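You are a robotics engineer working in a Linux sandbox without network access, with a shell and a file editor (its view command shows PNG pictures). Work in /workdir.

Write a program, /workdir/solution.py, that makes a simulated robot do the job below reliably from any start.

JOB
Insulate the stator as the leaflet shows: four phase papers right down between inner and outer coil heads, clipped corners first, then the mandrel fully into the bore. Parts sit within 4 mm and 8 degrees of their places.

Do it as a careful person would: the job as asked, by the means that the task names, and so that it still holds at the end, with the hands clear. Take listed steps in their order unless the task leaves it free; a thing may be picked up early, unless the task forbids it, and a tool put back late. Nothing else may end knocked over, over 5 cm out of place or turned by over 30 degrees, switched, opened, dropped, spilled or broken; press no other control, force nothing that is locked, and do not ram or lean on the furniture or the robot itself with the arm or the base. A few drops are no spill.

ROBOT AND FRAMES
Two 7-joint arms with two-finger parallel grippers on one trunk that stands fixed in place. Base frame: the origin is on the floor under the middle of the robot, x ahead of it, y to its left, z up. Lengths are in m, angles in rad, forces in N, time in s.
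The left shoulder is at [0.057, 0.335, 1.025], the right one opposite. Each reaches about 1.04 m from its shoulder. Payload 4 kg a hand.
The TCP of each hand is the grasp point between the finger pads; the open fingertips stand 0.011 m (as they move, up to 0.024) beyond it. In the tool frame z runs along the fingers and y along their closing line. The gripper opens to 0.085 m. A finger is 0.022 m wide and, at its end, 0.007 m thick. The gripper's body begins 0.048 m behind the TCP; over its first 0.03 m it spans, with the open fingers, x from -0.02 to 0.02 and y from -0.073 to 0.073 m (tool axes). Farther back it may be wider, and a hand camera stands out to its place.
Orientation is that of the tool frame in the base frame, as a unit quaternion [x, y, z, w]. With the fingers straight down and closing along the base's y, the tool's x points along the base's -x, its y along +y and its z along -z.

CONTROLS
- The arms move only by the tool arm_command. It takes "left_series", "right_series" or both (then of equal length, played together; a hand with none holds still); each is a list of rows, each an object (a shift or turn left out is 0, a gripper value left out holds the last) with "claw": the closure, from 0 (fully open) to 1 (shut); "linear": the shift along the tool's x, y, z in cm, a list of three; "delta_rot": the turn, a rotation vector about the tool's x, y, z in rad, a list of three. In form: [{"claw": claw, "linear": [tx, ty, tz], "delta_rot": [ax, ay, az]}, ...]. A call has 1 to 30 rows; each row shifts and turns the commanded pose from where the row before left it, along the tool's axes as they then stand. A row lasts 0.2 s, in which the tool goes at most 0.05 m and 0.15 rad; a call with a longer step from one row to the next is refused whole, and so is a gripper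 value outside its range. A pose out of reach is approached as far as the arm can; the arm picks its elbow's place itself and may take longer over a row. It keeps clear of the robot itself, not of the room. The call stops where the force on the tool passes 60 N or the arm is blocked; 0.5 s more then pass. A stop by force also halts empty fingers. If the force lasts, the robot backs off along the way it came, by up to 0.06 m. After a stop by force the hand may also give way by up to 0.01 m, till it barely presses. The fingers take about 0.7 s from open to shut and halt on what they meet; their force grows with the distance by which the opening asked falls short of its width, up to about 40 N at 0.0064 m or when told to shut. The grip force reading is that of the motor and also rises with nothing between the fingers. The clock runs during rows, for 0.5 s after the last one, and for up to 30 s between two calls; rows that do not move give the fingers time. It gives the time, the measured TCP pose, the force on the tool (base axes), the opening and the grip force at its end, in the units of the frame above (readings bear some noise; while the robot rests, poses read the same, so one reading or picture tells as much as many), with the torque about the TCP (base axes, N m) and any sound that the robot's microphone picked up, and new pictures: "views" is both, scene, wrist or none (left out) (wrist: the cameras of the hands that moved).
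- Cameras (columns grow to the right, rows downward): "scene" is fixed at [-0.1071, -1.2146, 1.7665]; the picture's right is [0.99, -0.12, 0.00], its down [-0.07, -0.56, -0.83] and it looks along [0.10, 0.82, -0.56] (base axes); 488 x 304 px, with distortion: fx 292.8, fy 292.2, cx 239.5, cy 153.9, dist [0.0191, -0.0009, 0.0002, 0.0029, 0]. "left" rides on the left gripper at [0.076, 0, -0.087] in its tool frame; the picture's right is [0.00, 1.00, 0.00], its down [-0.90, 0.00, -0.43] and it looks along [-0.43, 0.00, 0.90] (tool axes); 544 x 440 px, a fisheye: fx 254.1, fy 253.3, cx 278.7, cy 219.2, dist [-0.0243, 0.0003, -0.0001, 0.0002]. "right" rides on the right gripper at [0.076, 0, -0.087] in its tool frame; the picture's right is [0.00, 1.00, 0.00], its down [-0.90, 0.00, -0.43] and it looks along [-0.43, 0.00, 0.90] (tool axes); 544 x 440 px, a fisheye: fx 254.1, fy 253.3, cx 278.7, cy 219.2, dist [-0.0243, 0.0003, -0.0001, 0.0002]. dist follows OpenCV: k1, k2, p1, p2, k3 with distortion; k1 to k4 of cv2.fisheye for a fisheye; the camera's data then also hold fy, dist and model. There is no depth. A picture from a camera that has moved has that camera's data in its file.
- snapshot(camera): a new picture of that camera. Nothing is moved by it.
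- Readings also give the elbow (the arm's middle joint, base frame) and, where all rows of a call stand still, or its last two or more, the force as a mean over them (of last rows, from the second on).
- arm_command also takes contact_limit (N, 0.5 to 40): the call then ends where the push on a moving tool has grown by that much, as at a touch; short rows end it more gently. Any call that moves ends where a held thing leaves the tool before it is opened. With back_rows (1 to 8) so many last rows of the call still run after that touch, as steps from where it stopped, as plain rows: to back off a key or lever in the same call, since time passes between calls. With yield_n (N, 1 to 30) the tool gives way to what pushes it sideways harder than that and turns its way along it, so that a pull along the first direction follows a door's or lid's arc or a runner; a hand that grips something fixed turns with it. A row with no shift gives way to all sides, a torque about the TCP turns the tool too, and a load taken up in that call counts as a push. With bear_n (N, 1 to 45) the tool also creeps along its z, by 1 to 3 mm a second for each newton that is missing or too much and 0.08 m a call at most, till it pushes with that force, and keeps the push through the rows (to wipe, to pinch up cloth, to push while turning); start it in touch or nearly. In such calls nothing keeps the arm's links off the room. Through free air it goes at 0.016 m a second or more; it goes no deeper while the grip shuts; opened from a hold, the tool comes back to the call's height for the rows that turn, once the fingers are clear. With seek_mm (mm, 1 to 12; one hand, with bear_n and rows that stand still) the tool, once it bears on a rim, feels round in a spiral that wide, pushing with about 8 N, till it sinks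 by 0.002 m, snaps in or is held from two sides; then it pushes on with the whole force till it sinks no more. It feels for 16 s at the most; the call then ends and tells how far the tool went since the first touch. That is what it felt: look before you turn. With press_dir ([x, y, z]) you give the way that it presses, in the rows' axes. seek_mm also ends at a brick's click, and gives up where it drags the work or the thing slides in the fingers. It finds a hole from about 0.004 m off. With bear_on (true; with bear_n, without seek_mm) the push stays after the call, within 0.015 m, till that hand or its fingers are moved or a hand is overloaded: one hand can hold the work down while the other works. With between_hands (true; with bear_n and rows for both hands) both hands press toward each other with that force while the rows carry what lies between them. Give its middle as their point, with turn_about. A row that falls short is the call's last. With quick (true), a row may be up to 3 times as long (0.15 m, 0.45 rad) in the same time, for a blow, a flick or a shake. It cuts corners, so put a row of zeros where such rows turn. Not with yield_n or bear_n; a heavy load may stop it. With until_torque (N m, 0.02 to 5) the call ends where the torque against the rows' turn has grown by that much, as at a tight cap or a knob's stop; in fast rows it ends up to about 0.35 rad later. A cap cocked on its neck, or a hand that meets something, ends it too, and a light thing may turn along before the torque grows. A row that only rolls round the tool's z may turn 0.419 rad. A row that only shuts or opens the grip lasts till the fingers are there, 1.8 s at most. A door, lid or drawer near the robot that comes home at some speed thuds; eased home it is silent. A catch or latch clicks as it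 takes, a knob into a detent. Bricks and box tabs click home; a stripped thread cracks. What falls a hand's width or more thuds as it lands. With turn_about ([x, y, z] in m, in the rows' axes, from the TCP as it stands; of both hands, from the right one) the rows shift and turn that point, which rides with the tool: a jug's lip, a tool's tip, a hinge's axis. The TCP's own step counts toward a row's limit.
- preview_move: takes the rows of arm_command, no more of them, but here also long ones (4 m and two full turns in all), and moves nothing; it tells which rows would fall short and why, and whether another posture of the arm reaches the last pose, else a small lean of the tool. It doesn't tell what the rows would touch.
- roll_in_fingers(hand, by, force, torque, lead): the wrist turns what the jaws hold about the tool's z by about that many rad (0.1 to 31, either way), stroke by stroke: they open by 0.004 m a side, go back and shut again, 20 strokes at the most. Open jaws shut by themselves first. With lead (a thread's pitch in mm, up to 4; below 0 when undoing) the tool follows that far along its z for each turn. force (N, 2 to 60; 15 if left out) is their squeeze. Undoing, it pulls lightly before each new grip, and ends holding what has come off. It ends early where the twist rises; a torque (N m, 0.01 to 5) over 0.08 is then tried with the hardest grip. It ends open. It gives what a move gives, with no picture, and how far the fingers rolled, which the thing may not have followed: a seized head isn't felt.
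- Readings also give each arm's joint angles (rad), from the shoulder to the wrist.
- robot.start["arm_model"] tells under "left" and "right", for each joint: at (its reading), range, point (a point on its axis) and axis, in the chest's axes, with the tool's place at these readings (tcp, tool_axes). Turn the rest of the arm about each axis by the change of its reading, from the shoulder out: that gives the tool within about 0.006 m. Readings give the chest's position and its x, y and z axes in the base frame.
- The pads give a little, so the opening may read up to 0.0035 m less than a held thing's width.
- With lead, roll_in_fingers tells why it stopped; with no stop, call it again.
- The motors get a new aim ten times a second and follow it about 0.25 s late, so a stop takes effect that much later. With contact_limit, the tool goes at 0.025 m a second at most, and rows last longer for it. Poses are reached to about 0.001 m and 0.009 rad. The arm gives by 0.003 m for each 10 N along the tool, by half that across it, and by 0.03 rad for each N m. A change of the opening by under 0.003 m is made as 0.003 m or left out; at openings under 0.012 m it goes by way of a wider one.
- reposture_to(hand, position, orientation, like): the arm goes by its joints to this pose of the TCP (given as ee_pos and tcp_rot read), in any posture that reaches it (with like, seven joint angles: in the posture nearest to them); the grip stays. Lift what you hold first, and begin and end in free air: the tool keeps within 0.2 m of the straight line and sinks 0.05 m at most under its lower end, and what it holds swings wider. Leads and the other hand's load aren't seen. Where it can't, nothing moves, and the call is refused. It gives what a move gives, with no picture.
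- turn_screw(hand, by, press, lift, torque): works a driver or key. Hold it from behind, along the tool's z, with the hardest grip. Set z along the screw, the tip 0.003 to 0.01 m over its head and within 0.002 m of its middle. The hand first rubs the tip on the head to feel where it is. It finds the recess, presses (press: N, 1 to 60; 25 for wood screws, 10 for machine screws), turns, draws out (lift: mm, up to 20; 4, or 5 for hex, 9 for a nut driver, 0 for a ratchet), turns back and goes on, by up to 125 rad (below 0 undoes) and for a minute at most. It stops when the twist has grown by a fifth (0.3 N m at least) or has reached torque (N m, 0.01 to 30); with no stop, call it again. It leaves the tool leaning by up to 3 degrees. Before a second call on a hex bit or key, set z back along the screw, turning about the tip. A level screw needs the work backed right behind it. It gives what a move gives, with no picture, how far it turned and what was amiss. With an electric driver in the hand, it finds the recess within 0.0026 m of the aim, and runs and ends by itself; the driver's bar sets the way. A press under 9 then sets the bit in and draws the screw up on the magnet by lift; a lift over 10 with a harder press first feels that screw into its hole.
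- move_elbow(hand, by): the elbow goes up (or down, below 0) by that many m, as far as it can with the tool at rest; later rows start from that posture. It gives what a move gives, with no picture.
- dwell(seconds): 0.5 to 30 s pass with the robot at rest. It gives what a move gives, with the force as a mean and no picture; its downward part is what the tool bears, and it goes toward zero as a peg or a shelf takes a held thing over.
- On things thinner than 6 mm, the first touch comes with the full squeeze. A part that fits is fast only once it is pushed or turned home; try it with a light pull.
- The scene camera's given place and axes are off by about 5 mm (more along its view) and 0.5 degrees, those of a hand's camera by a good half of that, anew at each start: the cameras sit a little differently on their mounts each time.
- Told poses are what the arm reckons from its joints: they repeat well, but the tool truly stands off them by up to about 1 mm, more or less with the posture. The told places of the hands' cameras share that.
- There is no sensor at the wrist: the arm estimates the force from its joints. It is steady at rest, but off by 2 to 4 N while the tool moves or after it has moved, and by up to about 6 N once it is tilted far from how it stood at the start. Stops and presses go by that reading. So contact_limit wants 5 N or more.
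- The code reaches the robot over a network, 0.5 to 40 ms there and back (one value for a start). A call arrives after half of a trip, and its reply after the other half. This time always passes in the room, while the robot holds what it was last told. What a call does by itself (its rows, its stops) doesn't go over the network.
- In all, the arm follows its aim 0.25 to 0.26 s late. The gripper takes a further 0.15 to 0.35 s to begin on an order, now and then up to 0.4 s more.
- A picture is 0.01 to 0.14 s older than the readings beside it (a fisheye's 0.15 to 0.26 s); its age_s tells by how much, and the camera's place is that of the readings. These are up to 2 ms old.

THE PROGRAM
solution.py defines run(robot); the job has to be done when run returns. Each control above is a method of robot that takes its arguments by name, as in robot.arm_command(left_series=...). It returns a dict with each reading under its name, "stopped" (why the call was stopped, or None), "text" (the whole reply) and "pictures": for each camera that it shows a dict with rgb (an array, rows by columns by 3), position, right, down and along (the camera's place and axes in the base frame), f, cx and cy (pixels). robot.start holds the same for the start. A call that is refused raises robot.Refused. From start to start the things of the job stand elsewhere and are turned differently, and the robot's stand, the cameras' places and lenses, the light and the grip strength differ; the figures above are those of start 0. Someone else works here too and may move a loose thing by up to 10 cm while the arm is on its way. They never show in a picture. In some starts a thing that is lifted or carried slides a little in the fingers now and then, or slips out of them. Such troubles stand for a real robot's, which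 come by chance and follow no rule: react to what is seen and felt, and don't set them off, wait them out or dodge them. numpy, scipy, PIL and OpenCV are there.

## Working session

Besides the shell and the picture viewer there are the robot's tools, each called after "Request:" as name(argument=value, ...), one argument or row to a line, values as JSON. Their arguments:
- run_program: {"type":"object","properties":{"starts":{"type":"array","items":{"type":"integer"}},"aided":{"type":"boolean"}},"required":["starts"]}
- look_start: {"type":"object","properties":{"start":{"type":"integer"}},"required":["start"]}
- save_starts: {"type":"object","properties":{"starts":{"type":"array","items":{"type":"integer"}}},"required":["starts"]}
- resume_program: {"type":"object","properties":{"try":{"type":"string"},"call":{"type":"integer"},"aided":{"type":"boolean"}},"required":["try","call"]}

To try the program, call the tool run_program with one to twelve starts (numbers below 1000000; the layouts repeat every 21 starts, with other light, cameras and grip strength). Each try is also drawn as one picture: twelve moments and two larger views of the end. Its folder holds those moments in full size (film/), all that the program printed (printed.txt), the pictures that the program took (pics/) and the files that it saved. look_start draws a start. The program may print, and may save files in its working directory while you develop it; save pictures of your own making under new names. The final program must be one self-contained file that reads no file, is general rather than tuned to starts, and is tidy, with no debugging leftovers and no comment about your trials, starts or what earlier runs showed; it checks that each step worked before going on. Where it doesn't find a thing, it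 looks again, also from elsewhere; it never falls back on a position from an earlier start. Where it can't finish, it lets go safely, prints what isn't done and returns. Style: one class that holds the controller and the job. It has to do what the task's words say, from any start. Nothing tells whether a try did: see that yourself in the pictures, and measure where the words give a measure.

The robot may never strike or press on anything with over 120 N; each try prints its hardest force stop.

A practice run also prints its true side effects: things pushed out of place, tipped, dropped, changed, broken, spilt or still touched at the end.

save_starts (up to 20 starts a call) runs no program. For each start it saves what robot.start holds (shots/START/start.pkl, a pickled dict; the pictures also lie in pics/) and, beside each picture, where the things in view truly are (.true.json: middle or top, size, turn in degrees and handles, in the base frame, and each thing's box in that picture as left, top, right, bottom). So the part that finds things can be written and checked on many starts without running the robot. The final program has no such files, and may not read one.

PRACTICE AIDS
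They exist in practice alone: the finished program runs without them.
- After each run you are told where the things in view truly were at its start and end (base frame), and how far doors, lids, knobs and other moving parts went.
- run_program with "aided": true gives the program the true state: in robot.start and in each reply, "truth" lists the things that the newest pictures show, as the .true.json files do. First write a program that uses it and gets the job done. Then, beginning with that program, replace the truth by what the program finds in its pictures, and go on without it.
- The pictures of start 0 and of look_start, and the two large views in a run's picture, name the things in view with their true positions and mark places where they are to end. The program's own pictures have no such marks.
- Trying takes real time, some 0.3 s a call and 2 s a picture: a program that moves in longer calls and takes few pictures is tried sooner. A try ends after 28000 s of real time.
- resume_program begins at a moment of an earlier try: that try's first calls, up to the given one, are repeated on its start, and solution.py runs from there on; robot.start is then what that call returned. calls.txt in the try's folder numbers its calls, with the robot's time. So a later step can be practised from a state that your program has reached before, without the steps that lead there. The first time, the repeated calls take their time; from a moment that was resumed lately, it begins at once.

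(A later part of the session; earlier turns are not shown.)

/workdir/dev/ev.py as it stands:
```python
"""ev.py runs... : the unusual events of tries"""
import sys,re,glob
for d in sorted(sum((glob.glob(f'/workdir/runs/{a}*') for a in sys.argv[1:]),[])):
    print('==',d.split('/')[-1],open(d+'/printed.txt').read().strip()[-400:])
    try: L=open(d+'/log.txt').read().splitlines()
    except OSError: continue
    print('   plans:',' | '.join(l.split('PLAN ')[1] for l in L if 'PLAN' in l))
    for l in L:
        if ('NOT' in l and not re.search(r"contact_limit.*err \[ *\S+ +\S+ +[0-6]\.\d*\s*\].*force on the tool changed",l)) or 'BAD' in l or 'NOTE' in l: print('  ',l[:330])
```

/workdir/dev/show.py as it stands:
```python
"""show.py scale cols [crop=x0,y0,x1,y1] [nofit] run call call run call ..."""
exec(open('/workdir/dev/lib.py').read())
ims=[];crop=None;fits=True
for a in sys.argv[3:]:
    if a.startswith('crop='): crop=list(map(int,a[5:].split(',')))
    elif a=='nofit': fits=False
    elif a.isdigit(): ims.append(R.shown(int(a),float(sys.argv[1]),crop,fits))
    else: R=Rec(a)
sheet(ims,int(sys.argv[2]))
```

Request:
run_program(
  starts=[0,1,2],
  aided=true,
)

```text
start 0: the program ran to its end; ended at 1039 s after 474 calls; force stops 0; side effects: none; picture: runs/026_start0/film.png
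truly, at the start (base frame, m): curved phase paper middle [0.528, 0.207, 0.77], turned -24.0 degrees; curved phase paper middle [0.565, 0.191, 0.77], turned -24.0 degrees; curved phase paper middle [0.601, 0.174, 0.77], turned -24.0 degrees; curved phase paper middle [0.638, 0.158, 0.77], turned -24.0 degrees; short stepped mandrel middle [0.641, -0.29, 0.793], turned 126.0 degrees; phase paper holder middle [0.582, 0.183, 0.752], turned -24.0 degrees
truly, at the end (base frame, m): curved phase paper middle [0.67, -0.066, 0.864], turned -90.0 degrees; curved phase paper middle [0.511, 0.051, 0.745], turned 45.0 degrees; curved phase paper middle [0.498, 0.039, 0.746], turned -106.0 degrees; curved phase paper middle [0.717, -0.021, 0.864], turned 1.0 degrees; short stepped mandrel middle [0.641, -0.29, 0.793], turned 126.0 degrees; phase paper holder middle [0.584, 0.184, 0.752], turned -25.0 degrees; leaflet middle [0.972, -0.105, 0.873], turned -96.0 degrees; cream terminal board middle [0.61, 0.43, 0.751], turned -10.0 degrees; brown spares mailer right front ear middle [0.516, 0.62, 0.741], turned to -0.0 degrees (shut 90.0, open 0.0); brown spares mailer right inner wall middle [0.6, 0.548, 0.741], turned to 0.0 degrees (shut 90.0, open 0.0)
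truly, parts that move: brown spares mailer right front ear turns from 90 (shut) to 0 (open) degrees: -0 at the start, -0 to -0 on the way, -0 at the end; brown spares mailer right inner wall turns from 90 (shut) to 0 (open) degrees: 0 at the start, 0 to 0 on the way, 0 at the end; brown spares mailer right wall top turns from 90 (shut) to 0 (open) degrees: 0 at the start, 0 to 0 on the way, 0 at the end; brown spares mailer right outer wall turns from 90 (shut) to 0 (open) degrees: -0 at the start, -0 to -0 on the way, -0 at the end; brown spares mailer right back ear turns from 90 (shut) to 0 (open) degrees: 0 at the start, 0 to 0 on the way, 0 at the end; brown spares mailer right lid wing turns from 90 (shut) to 0 (open) degrees: 0 at the start, 0 to 0 on the way, 0 at the end
Traceback (most recent call last):
  File "solution.py", line 1309, in run
    for gap in list(GAPS)[:3]: s.insulate(gap)
                               ~~~~~~~~~~^^^^^
  File "solution.py", line 1088, in insulate
    raise RuntimeError(f"no paper could be put into the {gap} gap")
RuntimeError: no paper could be put into the near gap

[]

start 1: the program ran to its end; ended at 638 s after 261 calls; force stops 0; side effects: none; picture: runs/026_start1/film.png
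truly, at the start (base frame, m): curved phase paper middle [0.606, 0.071, 0.77], turned -9.0 degrees; curved phase paper middle [0.646, 0.065, 0.77], turned -9.0 degrees; curved phase paper middle [0.686, 0.059, 0.77], turned -9.0 degrees; curved phase paper middle [0.725, 0.053, 0.77], turned -9.0 degrees; short stepped mandrel middle [0.746, -0.27, 0.793], turned -70.0 degrees; cream terminal board middle [0.61, 0.33, 0.751], turned -10.0 degrees
truly, at the end (base frame, m): curved phase paper middle [0.623, -0.122, 0.864], turned -179.0 degrees; curved phase paper middle [0.669, -0.167, 0.864], turned -90.0 degrees; curved phase paper middle [0.628, 0.001, 0.744], turned -77.0 degrees; curved phase paper middle [0.717, -0.121, 0.864], turned 1.0 degrees; short stepped mandrel middle [0.746, -0.27, 0.793], turned -70.0 degrees; phase paper holder middle [0.661, 0.067, 0.752], turned -8.0 degrees; cream terminal board middle [0.61, 0.33, 0.751], turned -10.0 degrees; leaflet middle [0.952, -0.062, 0.873], turned -92.0 degrees; brown spares mailer right front ear middle [0.516, 0.52, 0.741], turned to -0.0 degrees (shut 90.0, open 0.0); brown spares mailer right inner wall middle [0.6, 0.448, 0.741], turned to 0.0 degrees (shut 90.0, open 0.0); brown spares mailer right wall top middle [0.6, 0.48, 0.741], turned to 0.0 degrees (shut 90.0, open 0.0); brown spares mailer front wall middle [0.515, 0.63, 0.741], turned to 0.0 degrees (shut 90.0, open 0.0); brown spares mailer right outer wall middle [0.6, 0.512, 0.741], turned to -0.0 degrees (shut 90.0, open 0.0)
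truly, parts that move: brown spares mailer right front ear turns from 90 (shut) to 0 (open) degrees: -0 at the start, -0 to -0 on the way, -0 at the end; brown spares mailer right inner wall turns from 90 (shut) to 0 (open) degrees: 0 at the start, 0 to 0 on the way, 0 at the end; brown spares mailer right wall top turns from 90 (shut) to 0 (open) degrees: 0 at the start, 0 to 0 on the way, 0 at the end; brown spares mailer right outer wall turns from 90 (shut) to 0 (open) degrees: -0 at the start, -0 to -0 on the way, -0 at the end; brown spares mailer front wall turns from 90 (shut) to 0 (open) degrees: 0 at the start, 0 to 0 on the way, 0 at the end; brown spares mailer right back ear turns from 90 (shut) to 0 (open) degrees: 0 at the start, 0 to 0 on the way, 0 at the end
['FAIL no paper could be put into the left gap']

start 2: the program ran to its end; ended at 307 s after 202 calls; force stops 0; side effects: ph paper0 is still touched; picture: runs/026_start2/film.png
truly, at the start (base frame, m): curved phase paper middle [0.496, 0.19, 0.77], turned -12.0 degrees; curved phase paper middle [0.536, 0.182, 0.77], turned -12.0 degrees; curved phase paper middle [0.575, 0.173, 0.77], turned -12.0 degrees; curved phase paper middle [0.614, 0.165, 0.77], turned -12.0 degrees; short stepped mandrel middle [0.712, -0.226, 0.793], turned -76.0 degrees; phase paper holder middle [0.553, 0.178, 0.752], turned -12.0 degrees
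truly, at the end (base frame, m): curved phase paper middle [0.619, -0.027, 0.893], turned 91.0 degrees; curved phase paper middle [0.667, -0.07, 0.864], turned 2.0 degrees; curved phase paper middle [0.619, -0.117, 0.864], turned -89.0 degrees; curved phase paper middle [0.573, -0.075, 0.864], turned -175.0 degrees; short stepped mandrel middle [0.712, -0.226, 0.793], turned -76.0 degrees; phase paper holder middle [0.547, 0.177, 0.752], turned -11.0 degrees; leaflet middle [0.894, -0.124, 0.873], turned -89.0 degrees; cage rotor middle [0.72, -0.56, 0.822], turned -90.0 degrees; rotor holder middle [0.72, -0.56, 0.765], turned -90.0 degrees; cream terminal board middle [0.56, 0.38, 0.751], turned -10.0 degrees
truly, parts that move: brown spares mailer right front ear turns from 90 (shut) to 0 (open) degrees: -0 at the start, -0 to -0 on the way, -0 at the end; brown spares mailer right inner wall turns from 90 (shut) to 0 (open) degrees: 0 at the start, 0 to 0 on the way, 0 at the end; brown spares mailer right wall top turns from 90 (shut) to 0 (open) degrees: 0 at the start, 0 to 0 on the way, 0 at the end; brown spares mailer right outer wall turns from 90 (shut) to 0 (open) degrees: -0 at the start, -0 to -0 on the way, -0 at the end; brown spares mailer right back ear turns from 90 (shut) to 0 (open) degrees: 0 at the start, 0 to 0 on the way, 0 at the end; brown spares mailer right lid wing turns from 90 (shut) to 0 (open) degrees: 0 at the start, 0 to 0 on the way, 0 at the end
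['FAIL the paper does not go into the left gap']
```

```bash
cd /workdir && python3 dev/ev.py 026 | grep -v plans | cut -c1-210
```

```text
== 026_start0 Traceback (most recent call last):
  File "solution.py", line 1309, in run
    for gap in list(GAPS)[:3]: s.insulate(gap)
                               ~~~~~~~~~~^^^^^
  File "solution.py", line 1088, in insulate
    raise RuntimeError(f"no paper could be put into the {gap} gap")
RuntimeError: no paper could be put into the near gap

[]
    82  142.5 play left 34  NOT [ 0.623 -0.012  0.932] err [-58.2 196.5   6.2] 2.714 [-2.4, 1.1, -0.2] 0.0 [ 0.65  1.22 -1.32] [ 0.5  0.6  0.   1.5  0.4  1.1 -1.7] stopped in row 5 (left hand): the held thing l
    92  156.9 NOTE inspect failed near
   113  190.5 play left 34  NOT [ 0.622 -0.012  0.932] err [-20.8 180.4  20.9] 2.712 [-2.7, 1.1, -0.7] 0.0 [ 0.65  1.21 -1.32] [ 0.5  0.7  0.   1.3  0.3  1.2 -1.7] stopped in row 5 (left hand): the held thing l
   123  205.1 NOTE inspect failed near
   141  235.2 NOTE stray [0.5525 0.1994 0.7678] up [ 0.99 -0.   -0.17] yaw 156
   141  235.2 NOTE scoop 17.0 right tip [45. 23.  4.] dir [-0.2  0.6  0.8] serve 100 z [-0.3  0.6 -0.7] push [-12.  11.  10.]
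   168  296.8 NOTE stray [0.547  0.2046 0.7695] up [ 1.    0.01 -0.01] yaw 175
   168  296.8 NOTE scoop 6.1 right tip [45. 25. 29.] dir [-0.1  0.3 -0.9] serve 129 z [ 0.6  0.1 -0.8] push [15.  5. 18.]
   180  331.5 play right 35  NOT [ 0.623 -0.036  0.942] err [-15.5  52.3  17.3] 0.574 [1.7, 0.4, -1.2] 0.0 [ 0.7   1.61 -1.92] [ 0.6  0.9 -0.3  0.8  0.6  1.5 -1.5] stopped in row 28 (right hand): the held thing
   190  347.7 NOTE inspect failed near
   197  364.8 NOTE stray [0.6211 0.1632 0.7684] up [-1.    0.02  0.02] yaw -32
   197  364.8 NOTE scoop 12.6 left tip [46. 19. 18.] dir [ 0.4 -0.9  0.3] serve 100 z [-0.1 -0.8 -0.6] push [-4. -7.  5.]
   208  402.6 NOTE laid [0.5002 0.0408 0.744 ]
   474 1039.0 NOTE inspect failed near
== 026_start1 ['FAIL no paper could be put into the left gap']
   109  195.4 NOTE ---- DROP 0 [0.6329 0.0113]
   129  231.8 NOTE stray [ 0.7108 -0.0003  0.7459] up [-0.95 -0.33 -0.02] yaw 170
   134  251.6 NOTE nudged to [ 0.6685 -0.0009  0.7481]
   140  262.4 NOTE stray [0.6654 0.0049 0.7442] up [0.99 0.17 0.  ] yaw 174
   140  262.4 NOTE scoop 6.3 left tip [51.  5. 29.] dir [ 0.1 -0.3 -0.9] serve 1 z [ 0.6 -0.5 -0.6] push [17.  0. 13.]
   147  286.7 play left 9 {'contact_limit': 8} NOT [0.636 0.023 0.77 ] err [-11.6   9.7  11.8] 0.004 [-0.6, 0.6, 1.1] 0.0199 [0.42 0.71 2.13] [ 0.7  1.   0.5  2.  -2.6  0.9 -2.6] stopped in row 5 (left hand): t
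   160  318.0 NOTE stray [0.668  0.005  0.7427] up [-0.97 -0.23 -0.04] yaw 170
   166  342.4 NOTE nudged to [0.6347 0.0062 0.7455]
   173  360.7 NOTE stray [0.6332 0.0008 0.7413] up [-1.    0.05 -0.05] yaw -161
   180  387.5 NOTE nudged to [0.5923 0.0013 0.7453]
   187  406.2 NOTE stray [0.6288 0.001  0.742 ] up [-1.    0.06 -0.02] yaw -168
   191  425.0 play right 6 {'contact_limit': 8} NOT [0.669 0.002 0.765] err [-1.1  2.  13.6] 0.009 [-0.1, 1.9, -0.7] 0.0 [ 0.68  1.1  -0.84] [ 0.6  1.1  0.1  0.8 -0.   1.1 -0.8] stopped in row 3 (right hand): t
   192  426.1 play right 16 {'contact_limit': 8} NOT [0.609 0.002 0.765] err [55.7  1.  14. ] 0.007 [0.7, 3.5, 1.3] 0.0 [ 0.62  0.93 -0.91] [ 0.6  1.1  0.1  0.8 -0.   1.1 -0.8] stopped in row 3 (right hand): th
   193  427.6 NOTE nudged to [0.6425 0.0018 0.7551]
   200  445.7 NOTE stray [0.6281 0.0012 0.7416] up [-1.    0.06 -0.02] yaw -167
   205  467.6 play right 6 {'contact_limit': 8} NOT [0.668 0.002 0.765] err [-0.7  1.5 14.1] 0.008 [0.0, -0.3, -0.5] 0.0 [ 0.67  1.1  -0.84] [ 0.6  1.1  0.1  0.8  0.   1.1 -0.8] stopped in row 3 (right hand): t
   206  469.1 play right 16 {'contact_limit': 8} NOT [0.608 0.002 0.765] err [52.3  0.3 14.5] 0.003 [-0.3, 0.9, 0.5] 0.0 [ 0.62  0.93 -0.91] [ 0.6  1.1  0.1  0.9  0.   1.1 -0.8] stopped in row 4 (right hand): t
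   207  470.6 NOTE nudged to [0.6384 0.0015 0.7556]
   214  488.9 NOTE stray [0.6285 0.001  0.7416] up [-1.    0.05 -0.01] yaw -167
   220  510.9 NOTE nudged to [0.6427 0.0028 0.7466]
   227  529.0 NOTE stray [0.6283 0.0014 0.7424] up [-1.    0.09 -0.  ] yaw -167
   232  550.9 play right 6 {'contact_limit': 8} NOT [0.668 0.002 0.765] err [-1.7  1.2 14. ] 0.006 [-1.0, 0.1, -0.7] 0.0 [ 0.68  1.1  -0.84] [ 0.6  1.1  0.1  0.8  0.   1.1 -0.8] stopped in row 3 (right hand): t
   233  552.2 play right 15 {'contact_limit': 8} NOT [0.608 0.002 0.765] err [50.1 -0.  12.5] 0.002 [0.1, -0.7, 0.4] 0.0 [ 0.62  0.93 -0.91] [ 0.6  1.1  0.1  0.9  0.   1.1 -0.8] stopped in row 4 (right hand): t
   234  553.8 NOTE nudged to [0.6363 0.0014 0.7536]
   241  572.1 NOTE stray [0.6282 0.0011 0.7421] up [-1.    0.05 -0.03] yaw -167
   245  590.2 play right 6 {'contact_limit': 8} NOT [0.668 0.002 0.765] err [ 0.1  1.4 16. ] 0.008 [-0.6, 1.7, -1.3] 0.0 [ 0.68  1.1  -0.84] [ 0.6  1.1  0.1  0.8  0.   1.1 -0.8] stopped in row 3 (right hand): t
   246  591.4 play right 16 {'contact_limit': 8} NOT [0.608 0.002 0.765] err [56.3  0.3 17.8] 0.005 [0.2, 1.1, 0.8] 0.0 [ 0.62  0.93 -0.91] [ 0.6  1.1  0.1  0.9  0.   1.1 -0.8] stopped in row 4 (right hand): th
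   247  592.9 NOTE nudged to [0.6426 0.0014 0.7589]
   254  610.9 NOTE stray [0.6282 0.0013 0.7422] up [-1.    0.09  0.  ] yaw -167
   259  633.1 play right 6 {'contact_limit': 8} NOT [0.668 0.002 0.765] err [-2.   1.8  8.9] 0.008 [1.0, 2.0, -2.4] 0.0 [ 0.68  1.1  -0.84] [ 0.6  1.1  0.1  0.8  0.   1.1 -0.8] stopped in row 4 (right hand): th
   261  638.1 NOTE nudged to [0.5879 0.0005 0.7433]
== 026_start2 ['FAIL the paper does not go into the left gap']
   106  185.9 NOTE ---- DROP 0 [0.616  0.0694]
   125  216.6 NOTE stray [0.6293 0.1102 0.7508] up [-0.94  0.27  0.22] yaw 97
   125  216.6 NOTE scoop 1.5 left tip [45. 22. 24.] dir [ 0.3 -0.7 -0.6] serve 0 z [ 0.6 -0.4 -0.7] push [ 7. -1.  2.]
```

```bash
cd /workdir && awk '$1>=204 && $1<=262' runs/026_start0/log.txt | grep -v "stator ok" | cut -c1-170 | head -50; echo; awk '$1>=125' runs/026_start2/log.txt | grep -v "stator ok" | cut -c1-200 | head -32
```

```text
206  399.5 play left 55  ok [0.467 0.037 0.777] err [-0.5  0.2  0.3] 0.002 [-2.5, 0.2, -0.1] 0.0008 [ 0.43  0.8  -2.19] [1.4 0.9 0.4 2.  1.2 0.5 2.3] 
208  402.6 NOTE laid [0.5002 0.0408 0.744 ]
210  411.5 play left 39  ok [0.501 0.126 0.831] err [-0.9 -0.5 -0.3] 0.006 [-0.8, 1.2, 0.3] 0.02 [ 0.47  0.71 -1.77] [ 0.4  0.6  0.3  1.8 -0.8  0.8  2. ] 
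213  418.7 play left 28  ok [0.422 0.007 0.831] err [ 0.2  0.4 -0.8] 0.003 [-2.8, 0.3, 0.0] 0.02 [0.47 0.71 1.77] [ 1.6  0.8  1.   1.8 -0.6  0.7 -0.8] 
215  419.8 spot patch [(0.98, [0.503, 0.047])]
215  419.8 spot patch [(0.97, [0.506, 0.047])]
215  419.8 stray fit [0.5047 0.0468 0.748 ] [0.42 0.39 0.41 0.43]
216  428.4 play left 19  ok [0.387 0.454 1.125] err [ 0.4  0.  -0.1] 0.001 [-2.1, 0.4, -0.2] 0.02 [ 0.54  1.54 -0.  ] [ 1.8 -0.1  2.1  1.5  0.1  1.5 -0. ] 
218  438.6 play right 19  ok [ 0.682 -0.008  0.948] err [-0.5 -0.4 -0.8] 0.006 [0.5, 0.6, -0.5] 0.02 [ 0.69  1.37 -0.61] [ 0.4  1.  -0.5  0.7  0.6  1.4 -0.8] 
221  444.4 play right 21  ok [ 0.738 -0.139  0.855] err [ 0.6 -0.8  0.6] 0.004 [-0.1, -1.2, -1.0] 0.02 [0.66 1.14 1.69] [-0.3  1.3 -1.1  0.9  0.5  1.1  1.1] 
223  445.4 spot patch []
223  445.4 spot patch []
224  451.0 play right 25  ok [ 0.393 -0.455  1.125] err [0.  0.8 0.9] 0.005 [0.5, 0.4, -0.1] 0.02 [0.54 1.54 0.  ] [-1.1  0.2 -0.9  1.5  0.1  1.6 -0.1] 
226  459.7 play left 22  ok [0.813 0.175 0.819] err [-1.2  0.4 -2.6] 0.005 [-0.5, 1.3, -1.1] 0.02 [ 0.68  0.99 -1.25] [-0.1  1.2 -0.2  0.8 -0.3  0.9  1.2] 
229  464.9 play left 18  ok [0.782 0.114 0.835] err [-0.6 -0.1 -0.9] 0.004 [-1.3, 0.4, 0.4] 0.02 [0.66 0.84 0.  ] [ 0.3  1.   0.1  1.  -0.1  0.8  0.1] 
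231  465.9 spot patch []
231  465.9 spot patch []
232  470.8 play left 21  ok [0.387 0.454 1.125] err [0.  0.1 0.3] 0.003 [-2.3, 1.6, -0.6] 0.02 [ 0.54  1.54 -0.  ] [-0.   0.1  0.4  1.5 -0.   1.5  0.1] 
233  474.9 play right 18  ok [ 0.581 -0.182  0.81 ] err [ 1.5 -1.3 -1.1] 0.002 [2.1, 0.3, -2.1] 0.02 [ 0.45  0.62 -2.18] [ 0.7  0.8  0.3  1.9  0.9  0.5 -2. ] 
236  481.6 play right 25  ok [ 0.625 -0.338  0.933] err [ 0.2 -0.   0.4] 0.007 [0.9, -1.7, -0.8] 0.02 [0.56 1.06 1.53] [-0.6  0.8 -0.9  1.4  0.3  1.   1. ] 
238  482.6 spot patch []
238  482.6 spot patch []
239  487.2 play right 20  ok [ 0.393 -0.455  1.125] err [0.5 0.3 0.2] 0.001 [2.0, 1.0, 0.1] 0.02 [0.54 1.54 0.  ] [-0.8  0.1 -0.5  1.5  0.1  1.5 -0.1] 
240  492.8 play left 25  ok [0.364 0.163 0.854] err [-0.2  0.6 -1. ] 0.005 [-2.0, 0.9, 0.1] 0.02 [ 0.37  0.61 -1.33] [ 0.4  0.4 -0.1  2.1 -0.1  0.6  1.3] 
243  499.8 play left 27  ok [0.303 0.084 0.854] err [-0.4  0.6 -0. ] 0.004 [-1.3, -0.1, 0.3] 0.02 [0.37 0.61 1.33] [ 1.   0.4  0.1  2.2  0.1  0.6 -1.2] 
245  500.8 spot patch [(0.37, [0.317, 0.092])]
245  500.8 spot patch [(0.41, [0.326, 0.098])]
245  500.8 stray fit [0.3213 0.0951 0.748 ] [0.38 0.19 0.2  0.38]
246  508.8 play left 18  ok [0.387 0.454 1.125] err [0.1 0.2 0.1] 0.003 [-2.0, -0.2, -1.0] 0.02 [ 0.54  1.54 -0.  ] [ 0.3  0.1  0.7  1.5 -0.1  1.5  0.1] 
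247  512.8 play right 17  ok [ 0.678 -0.158  0.904] err [ 0.9 -0.6 -0.4] 0.003 [1.3, 0.1, 1.2] 0.02 [ 0.65  1.24 -0.86] [ 0.1  0.9 -0.5  1.   0.5  1.3 -1.1] 
250  518.8 play right 21  ok [ 0.713 -0.228  0.908] err [0.  0.2 0. ] 0.004 [0.8, -0.8, -0.7] 0.02 [0.69 1.43 1.06] [-0.1  1.1 -0.8  0.7  0.7  1.5  0.8] 
252  519.8 spot patch []
252  519.8 spot patch []
253  524.6 play right 21  ok [ 0.393 -0.455  1.125] err [0.6 0.4 0.7] 0.006 [-0.4, 0.6, -1.3] 0.02 [0.54 1.54 0.  ] [-0.9  0.1 -0.6  1.5  0.1  1.6 -0.1] 
254  530.0 play left 24  ok [0.424 0.234 0.842] err [-0.7  0.2 -0.3] 0.002 [-1.7, 1.5, -0.6] 0.02 [ 0.37  0.58 -1.78] [ 0.3  0.5  0.3  2.1 -0.7  0.7  2. ] 
257  537.2 play left 28  ok [0.369 0.117 0.842] err [ 0.2 -0.1 -0.2] 0.005 [-2.8, 1.7, -1.0] 0.02 [0.37 0.58 1.78] [ 1.3  0.5  0.7  2.1 -0.1  0.5 -1.2] 
259  538.3 spot patch [(0.34, [0.374, 0.164])]
259  538.3 spot patch []
259  538.3 stray fit [0.3738 0.1641 0.748 ] [0.39 0.42 0.45 0.37]
260  545.6 play left 14  ok [0.493 0.21  0.963] err [-0.3  0.3  0.4] 0.006 [-2.9, 1.5, -0.8] 0.02 [ 0.44  0.74 -0.  ] [ 0.6  0.3  0.4  1.9 -0.2  0.7  0.2] 
262  546.7 spot board [(1.0, [0.582, 0.185]), (0.66, [0.758, -0.103]), (0.4, [0.51, 0.221])]
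262  546.7 match holder [0.5834 0.1846 0.752 ] yaw 154.7 tilt 0.0 c 48 l 0.97 moved [-1.2 -0.1  0. ] [ 0.   0.  -1.3] TRUE-est [ 0.6 -0.6  0. ] -25.0 0
262  546.7 match curved [0.5696 0.1908 0.77  ] yaw -24.7 tilt 0.0 c 9 l 0.60 moved [ 3.7 -0.3  0. ] [0.  0.  0.6] TRUE-est [ -58.6 -139.8  -25. ] 45.0 90
262  546.7 match curved [ 0.777  -0.0976  0.77  ] yaw -142.4 tilt 0.0 c 17 l 0.60 moved [-1.7  0.6  0. ] [ 0.   0.  -0.9] TRUE-est [-60.   76.6  94. ] 1.0 0
262  546.7 match curved [ 0.7468 -0.1214  0.77  ] yaw -141.4 tilt 0.0 c 17 l 0.70 moved [-3.3  0.4  0. ] [0.  0.  0.1] TRUE-est [-76.8  55.4  94. ] -90.0 0
262  546.7 match curved [0.4581 0.2483 0.77  ] yaw 145.2 tilt 0.0 c 7 l 0.55 moved [4.6 3.  0. ] [ 0.  0. -1.] TRUE-est [  52.9 -197.3  -25. ] 45.0 90
262  546.7 match curved [0.5328 0.2029 0.77  ] yaw -32.1 tilt 0.0 c 20 l 0.62 moved [0.3 0.9 0. ] [0.  0.  1.7] TRUE-est [ -21.8 -151.9  -25. ] 45.0 90

125  216.6 spot patch [(1.0, [0.622, 0.113])]
125  216.6 spot patch [(1.0, [0.622, 0.113])]
125  216.6 stray fit [0.6216 0.1126 0.748 ] [0.81 0.82 0.78 0.97]
125  216.6    TRUE-est [ 1.7 -0.2 -1.8] 78
125  216.6 match holder [0.5458 0.1769 0.752 ] yaw -11.0 tilt 0.0 c 37 l 0.92 moved [-6.3 -1.7  0. ] [0.  0.  1.4] TRUE-est [1.2 0.1 0. ] -11.0 0
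125  216.6 NOTE stray [0.6293 0.1102 0.7508] up [-0.94  0.27  0.22] yaw 97
125  216.6 NOTE scoop 1.5 left tip [45. 22. 24.] dir [ 0.3 -0.7 -0.6] serve 0 z [ 0.6 -0.4 -0.7] push [ 7. -1.  2.]
127  228.5 play left 24  ok [0.582 0.132 0.799] err [0.2 0.1 0.1] 0.003 [1.6, 0.5, -0.8] 0.02 [ 0.35  0.69 -1.08] [-0.4  1.1 -0.9  2.2 -0.4 -0.6 -0.8] 
129  231.7 play left 9 {'contact_limit': 8} ok [0.597 0.121 0.782] err [ 0.2 -0.1  0.2] 0.005 [3.3, -1.3, -0.2] 0.02 [ 0.37  0.68 -1.08] [-0.4  1.1 -0.9  2.1 -0.4 -0.6 -0.8] 
130  233.0 play left 4 {'contact_limit': 12} ok [0.604 0.121 0.784] err [-0.5  0.3 -0.2] 0.006 [2.1, -1.6, -0.4] 0.02 [ 0.37  0.66 -1.06] [-0.4  1.1 -0.9  2.1 -0.4 -0.6 -0.8] 
131  234.5 shut 0.0009 36.1 [2.5, -1.1, -0.9] 
134  244.2 play left 30  ok [ 0.581 -0.033  0.93 ] err [-0.  -0.4  0.2] 0.005 [2.1, -2.7, 0.5] 0.0009 [0.56 1.06 2.01] [ 1.6  1.1  1.3  1.5 -0.3  0.7 -1.1] 
135  248.9 play right 21  ok [ 0.52  -0.286  0.997] err [ 0.1 -0.6 -0.4] 0.003 [1.4, 0.9, -1.3] 0.0851 [0.43 1.17 2.31] [-0.6  0.5 -0.2  1.9 -1.   1.1  2.3] 
139  251.0 match curved [ 0.6222 -0.0246  0.9103] yaw 85.8 tilt 14.0 c 65 l 0.95 moved [-0.1 -3.2  7. ] [14.  -0.6 -4.6] TRUE-est [0.8 0.6 0.7] 86.0 15
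139  251.0 match curved [ 0.6221 -0.0245  0.9103] yaw 85.7 tilt 13.7 c 65 l 0.95 moved [-0.2 -4.9 14.6] [13.7 -0.7 -4.7] TRUE-est [0.9 0.5 0.7] 86.0 15
139  251.0 match curved [ 0.6161 -0.0271  0.888 ] yaw 88.3 tilt 6.3 c 23 l 0.36 moved [-0.3  1.3 -2.2] [ 6.3  0.1 -1.6] TRUE-est [ 6.9  3.1 23. ] 86.0 15
144  255.5 match curved [ 0.6189 -0.0234  0.8935] yaw 89.7 tilt 0.6 c 49 l 0.83 moved [-0.2  0.  -0.2] [ 0.4 -0.2 -0.3] TRUE-est [ 0.1 -0.6  1.5] 90.0 1
144  255.5 match curved [ 0.6189 -0.0234  0.8934] yaw 89.6 tilt 0.5 c 49 l 0.82 moved [-0.2 -0.   7.7] [ 0.3 -0.1 -0.3] TRUE-est [ 0.1 -0.6  1.6] 90.0 1
144  255.5 match curved [ 0.6194 -0.0231  0.893 ] yaw 89.3 tilt 0.5 c 49 l 0.81 moved [-0.1 -0.1 14.9] [-0.5 -0.3 -0.6] TRUE-est [-0.4 -0.9  2. ] 90.0 1
146  258.9 play left 8 {'contact_limit': 6} ok [ 0.574 -0.038  0.888] err [0.  0.6 1.6] 0.003 [3.0, -1.5, 4.0] 0.0009 [0.58 1.26 2.31] [ 1.7  1.4  1.4  1.4 -0.3  0.8 -1.3] 
151  262.1 match curved [ 0.6179 -0.0237  0.893 ] yaw 90.6 tilt 1.1 c 49 l 0.81 moved [-0.1 -0.3  0.6] [1.  0.1 0.4] TRUE-est [ 1.1 -0.3  1. ] 91.0 1
151  262.1 match curved [ 0.6184 -0.0233  0.8926] yaw 90.2 tilt 0.2 c 50 l 0.81 moved [ 0.1 -0.6  7.5] [-0.2 -0.1  0. ] TRUE-est [ 0.6 -0.7  1.4] 91.0 1
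151  262.1 match curved [ 0.6186 -0.0231  0.8924] yaw 90.1 tilt 0.4 c 50 l 0.80 moved [ 0.1 -0.6 15.1] [-0.5 -0.1 -0.1] TRUE-est [ 0.4 -0.9  1.6] 91.0 1
153  265.5 play left 8 {'contact_limit': 6} ok [ 0.574 -0.037  0.888] err [0.8 0.6 1.7] 0.006 [2.2, -1.8, 6.4] 0.0009 [0.57 1.27 2.32] [ 1.7  1.4  1.4  1.4 -0.3  0.8 -1.3] 
158  268.6 match curved [ 0.6185 -0.0234  0.8924] yaw 90.3 tilt 0.8 c 49 l 0.79 moved [-0.2  0.   0.5] [0.9 0.2 0.2] TRUE-est [0.5 0.4 0.6] 91.0 1
158  268.6 match curved [ 0.6187 -0.0233  0.8922] yaw 90.2 tilt 0.6 c 49 l 0.80 moved [-0.1 -0.3  8.2] [0.7 0.2 0.1] TRUE-est [0.3 0.3 0.8] 91.0 1
158  268.6 match curved [ 0.6185 -0.0234  0.8918] yaw 90.2 tilt 2.0 c 43 l 0.72 moved [-0.1 -0.6 16.5] [2.1 0.2 0.1] TRUE-est [0.5 0.4 1.2] 91.0 1
162  273.4 play left 7 {'contact_limit': 6} ok [ 0.574 -0.036  0.888] err [0.5 0.2 1.3] 0.004 [4.2, -3.9, 1.8] 0.0009 [0.57 1.28 2.33] [ 1.7  1.5  1.4  1.4 -0.3  0.8 -1.3] 
167  276.5 match curved [ 0.6182 -0.022   0.8946] yaw 90.0 tilt 0.8 c 42 l 0.79 moved [0.4 0.2 0. ] [-0.8 -0.   0.2] TRUE-est [0.8 0.  0.4] 90.0 2
167  276.5 match curved [ 0.6183 -0.022   0.8945] yaw 90.0 tilt 1.0 c 42 l 0.78 moved [0.4 0.4 7.9] [-1.   0.1  0.1] TRUE-est [0.7 0.  0.5] 90.0 2
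167  276.5 match curved [ 0.6183 -0.0221  0.8943] yaw 90.1 tilt 0.1 c 41 l 0.76 moved [ 0.2  0.2 16.1] [ 0.  -0.   0.2] TRUE-est [0.7 0.1 0.7] 90.0 2
172  280.0 match curved [ 0.6186 -0.0246  0.8932] yaw 89.6 tilt 0.2 c 47 l 0.80 moved [ 0.1 -0.2 -0.3] [-0.2 -0.1 -0.5] TRUE-est [ 0.4 -0.4  0.8] 90.0 1
```

```bash
cd /workdir && grep -E "stray fit|match holder|   TRUE-est" runs/026_start1/log.txt | sed -n 3,22p | cut -c1-170; python3 dev/show.py 1.3 4 crop=140,40,420,260 026_start1 126 129 137 140 157 160 184 187
```

```text
 16   36.6 match holder [0.6635 0.0627 0.752 ] yaw 171.1 tilt 0.0 c 43 l 0.89 moved [-2.1 -2.1  0. ] [ 0.   0.  -2.9] TRUE-est [ 0.5 -0.7  0. ] -9.0 0
113  201.1 match holder [0.661  0.0627 0.752 ] yaw 170.9 tilt 0.0 c 44 l 0.89 moved [0.2 2.  0. ] [ 0.   0.  -3.1] TRUE-est [1.  0.3 0. ] -9.0 0
116  205.0 match holder [0.6617 0.0626 0.752 ] yaw 171.1 tilt 0.0 c 40 l 0.83 moved [-0.1 -2.   0. ] [ 0.   0.  -2.9] TRUE-est [0.3 0.4 0. ] -9.0 0
119  209.6 match holder [0.6597 0.0628 0.752 ] yaw 170.7 tilt 0.0 c 47 l 0.90 moved [-2.4  1.6  0. ] [ 0.   0.  -3.3] TRUE-est [2.3 0.2 0. ] -9.0 0
122  213.9 match holder [0.6595 0.0617 0.752 ] yaw 172.3 tilt 0.0 c 32 l 0.55 moved [ 2.4 -4.8  0. ] [ 0.   0.  -1.7] TRUE-est [2.5 1.3 0. ] -9.0 0
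129  231.8 stray fit [ 0.7069 -0.0069  0.748 ] [0.85 0.85 0.88 0.94]
129  231.8    TRUE-est [ 1.2 -0.7  1.1] 90
129  231.8 match holder [0.6604 0.0634 0.752 ] yaw -9.3 tilt 0.0 c 37 l 0.85 moved [-3.1  0.2  0. ] [ 0.   0.  -0.4] TRUE-est [ 1.6 -0.4  0. ] -9.0 0
140  262.4 stray fit [0.664  0.0111 0.748 ] [0.84 0.78 0.85 0.9 ]
140  262.4    TRUE-est [1.6 0.1 1.8] 90
140  262.4 match holder [0.6583 0.0663 0.752 ] yaw -8.9 tilt 0.0 c 39 l 0.86 moved [-2.5  2.6  0. ] [0.  0.  0.4] TRUE-est [ 0.7 -0.3  0. ] -9.0 0
160  318.0 stray fit [0.6624 0.0004 0.748 ] [0.82 0.77 0.91 0.88]
160  318.0    TRUE-est [-0.   1.   3.3] 90
160  318.0 match holder [0.661  0.0648 0.752 ] yaw -8.6 tilt 0.0 c 34 l 0.75 moved [ 2.9 -1.1  0. ] [0.  0.  0.3] TRUE-est [0.  0.2 0. ] -9.0 0
173  360.7 stray fit [ 0.6302 -0.0013  0.748 ] [0.7  0.72 0.85 0.71]
173  360.7    TRUE-est [-0.2  0.2  2.7] 90
173  360.7 match holder [0.6607 0.0675 0.752 ] yaw -8.3 tilt 0.0 c 36 l 0.78 moved [-0.7  2.6  0. ] [0.  0.  0.4] TRUE-est [ 0.3 -0.5  0. ] -8.0 0
187  406.2 stray fit [ 0.6283 -0.0047  0.748 ] [0.73 0.73 0.69 0.86]
187  406.2    TRUE-est [-0.8  0.   2. ] 90
187  406.2 match holder [0.6608 0.0676 0.752 ] yaw -8.4 tilt 0.0 c 38 l 0.79 moved [0.  0.1 0. ] [ 0.   0.  -0.1] TRUE-est [ 0.2 -0.6  0. ] -8.0 0
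```

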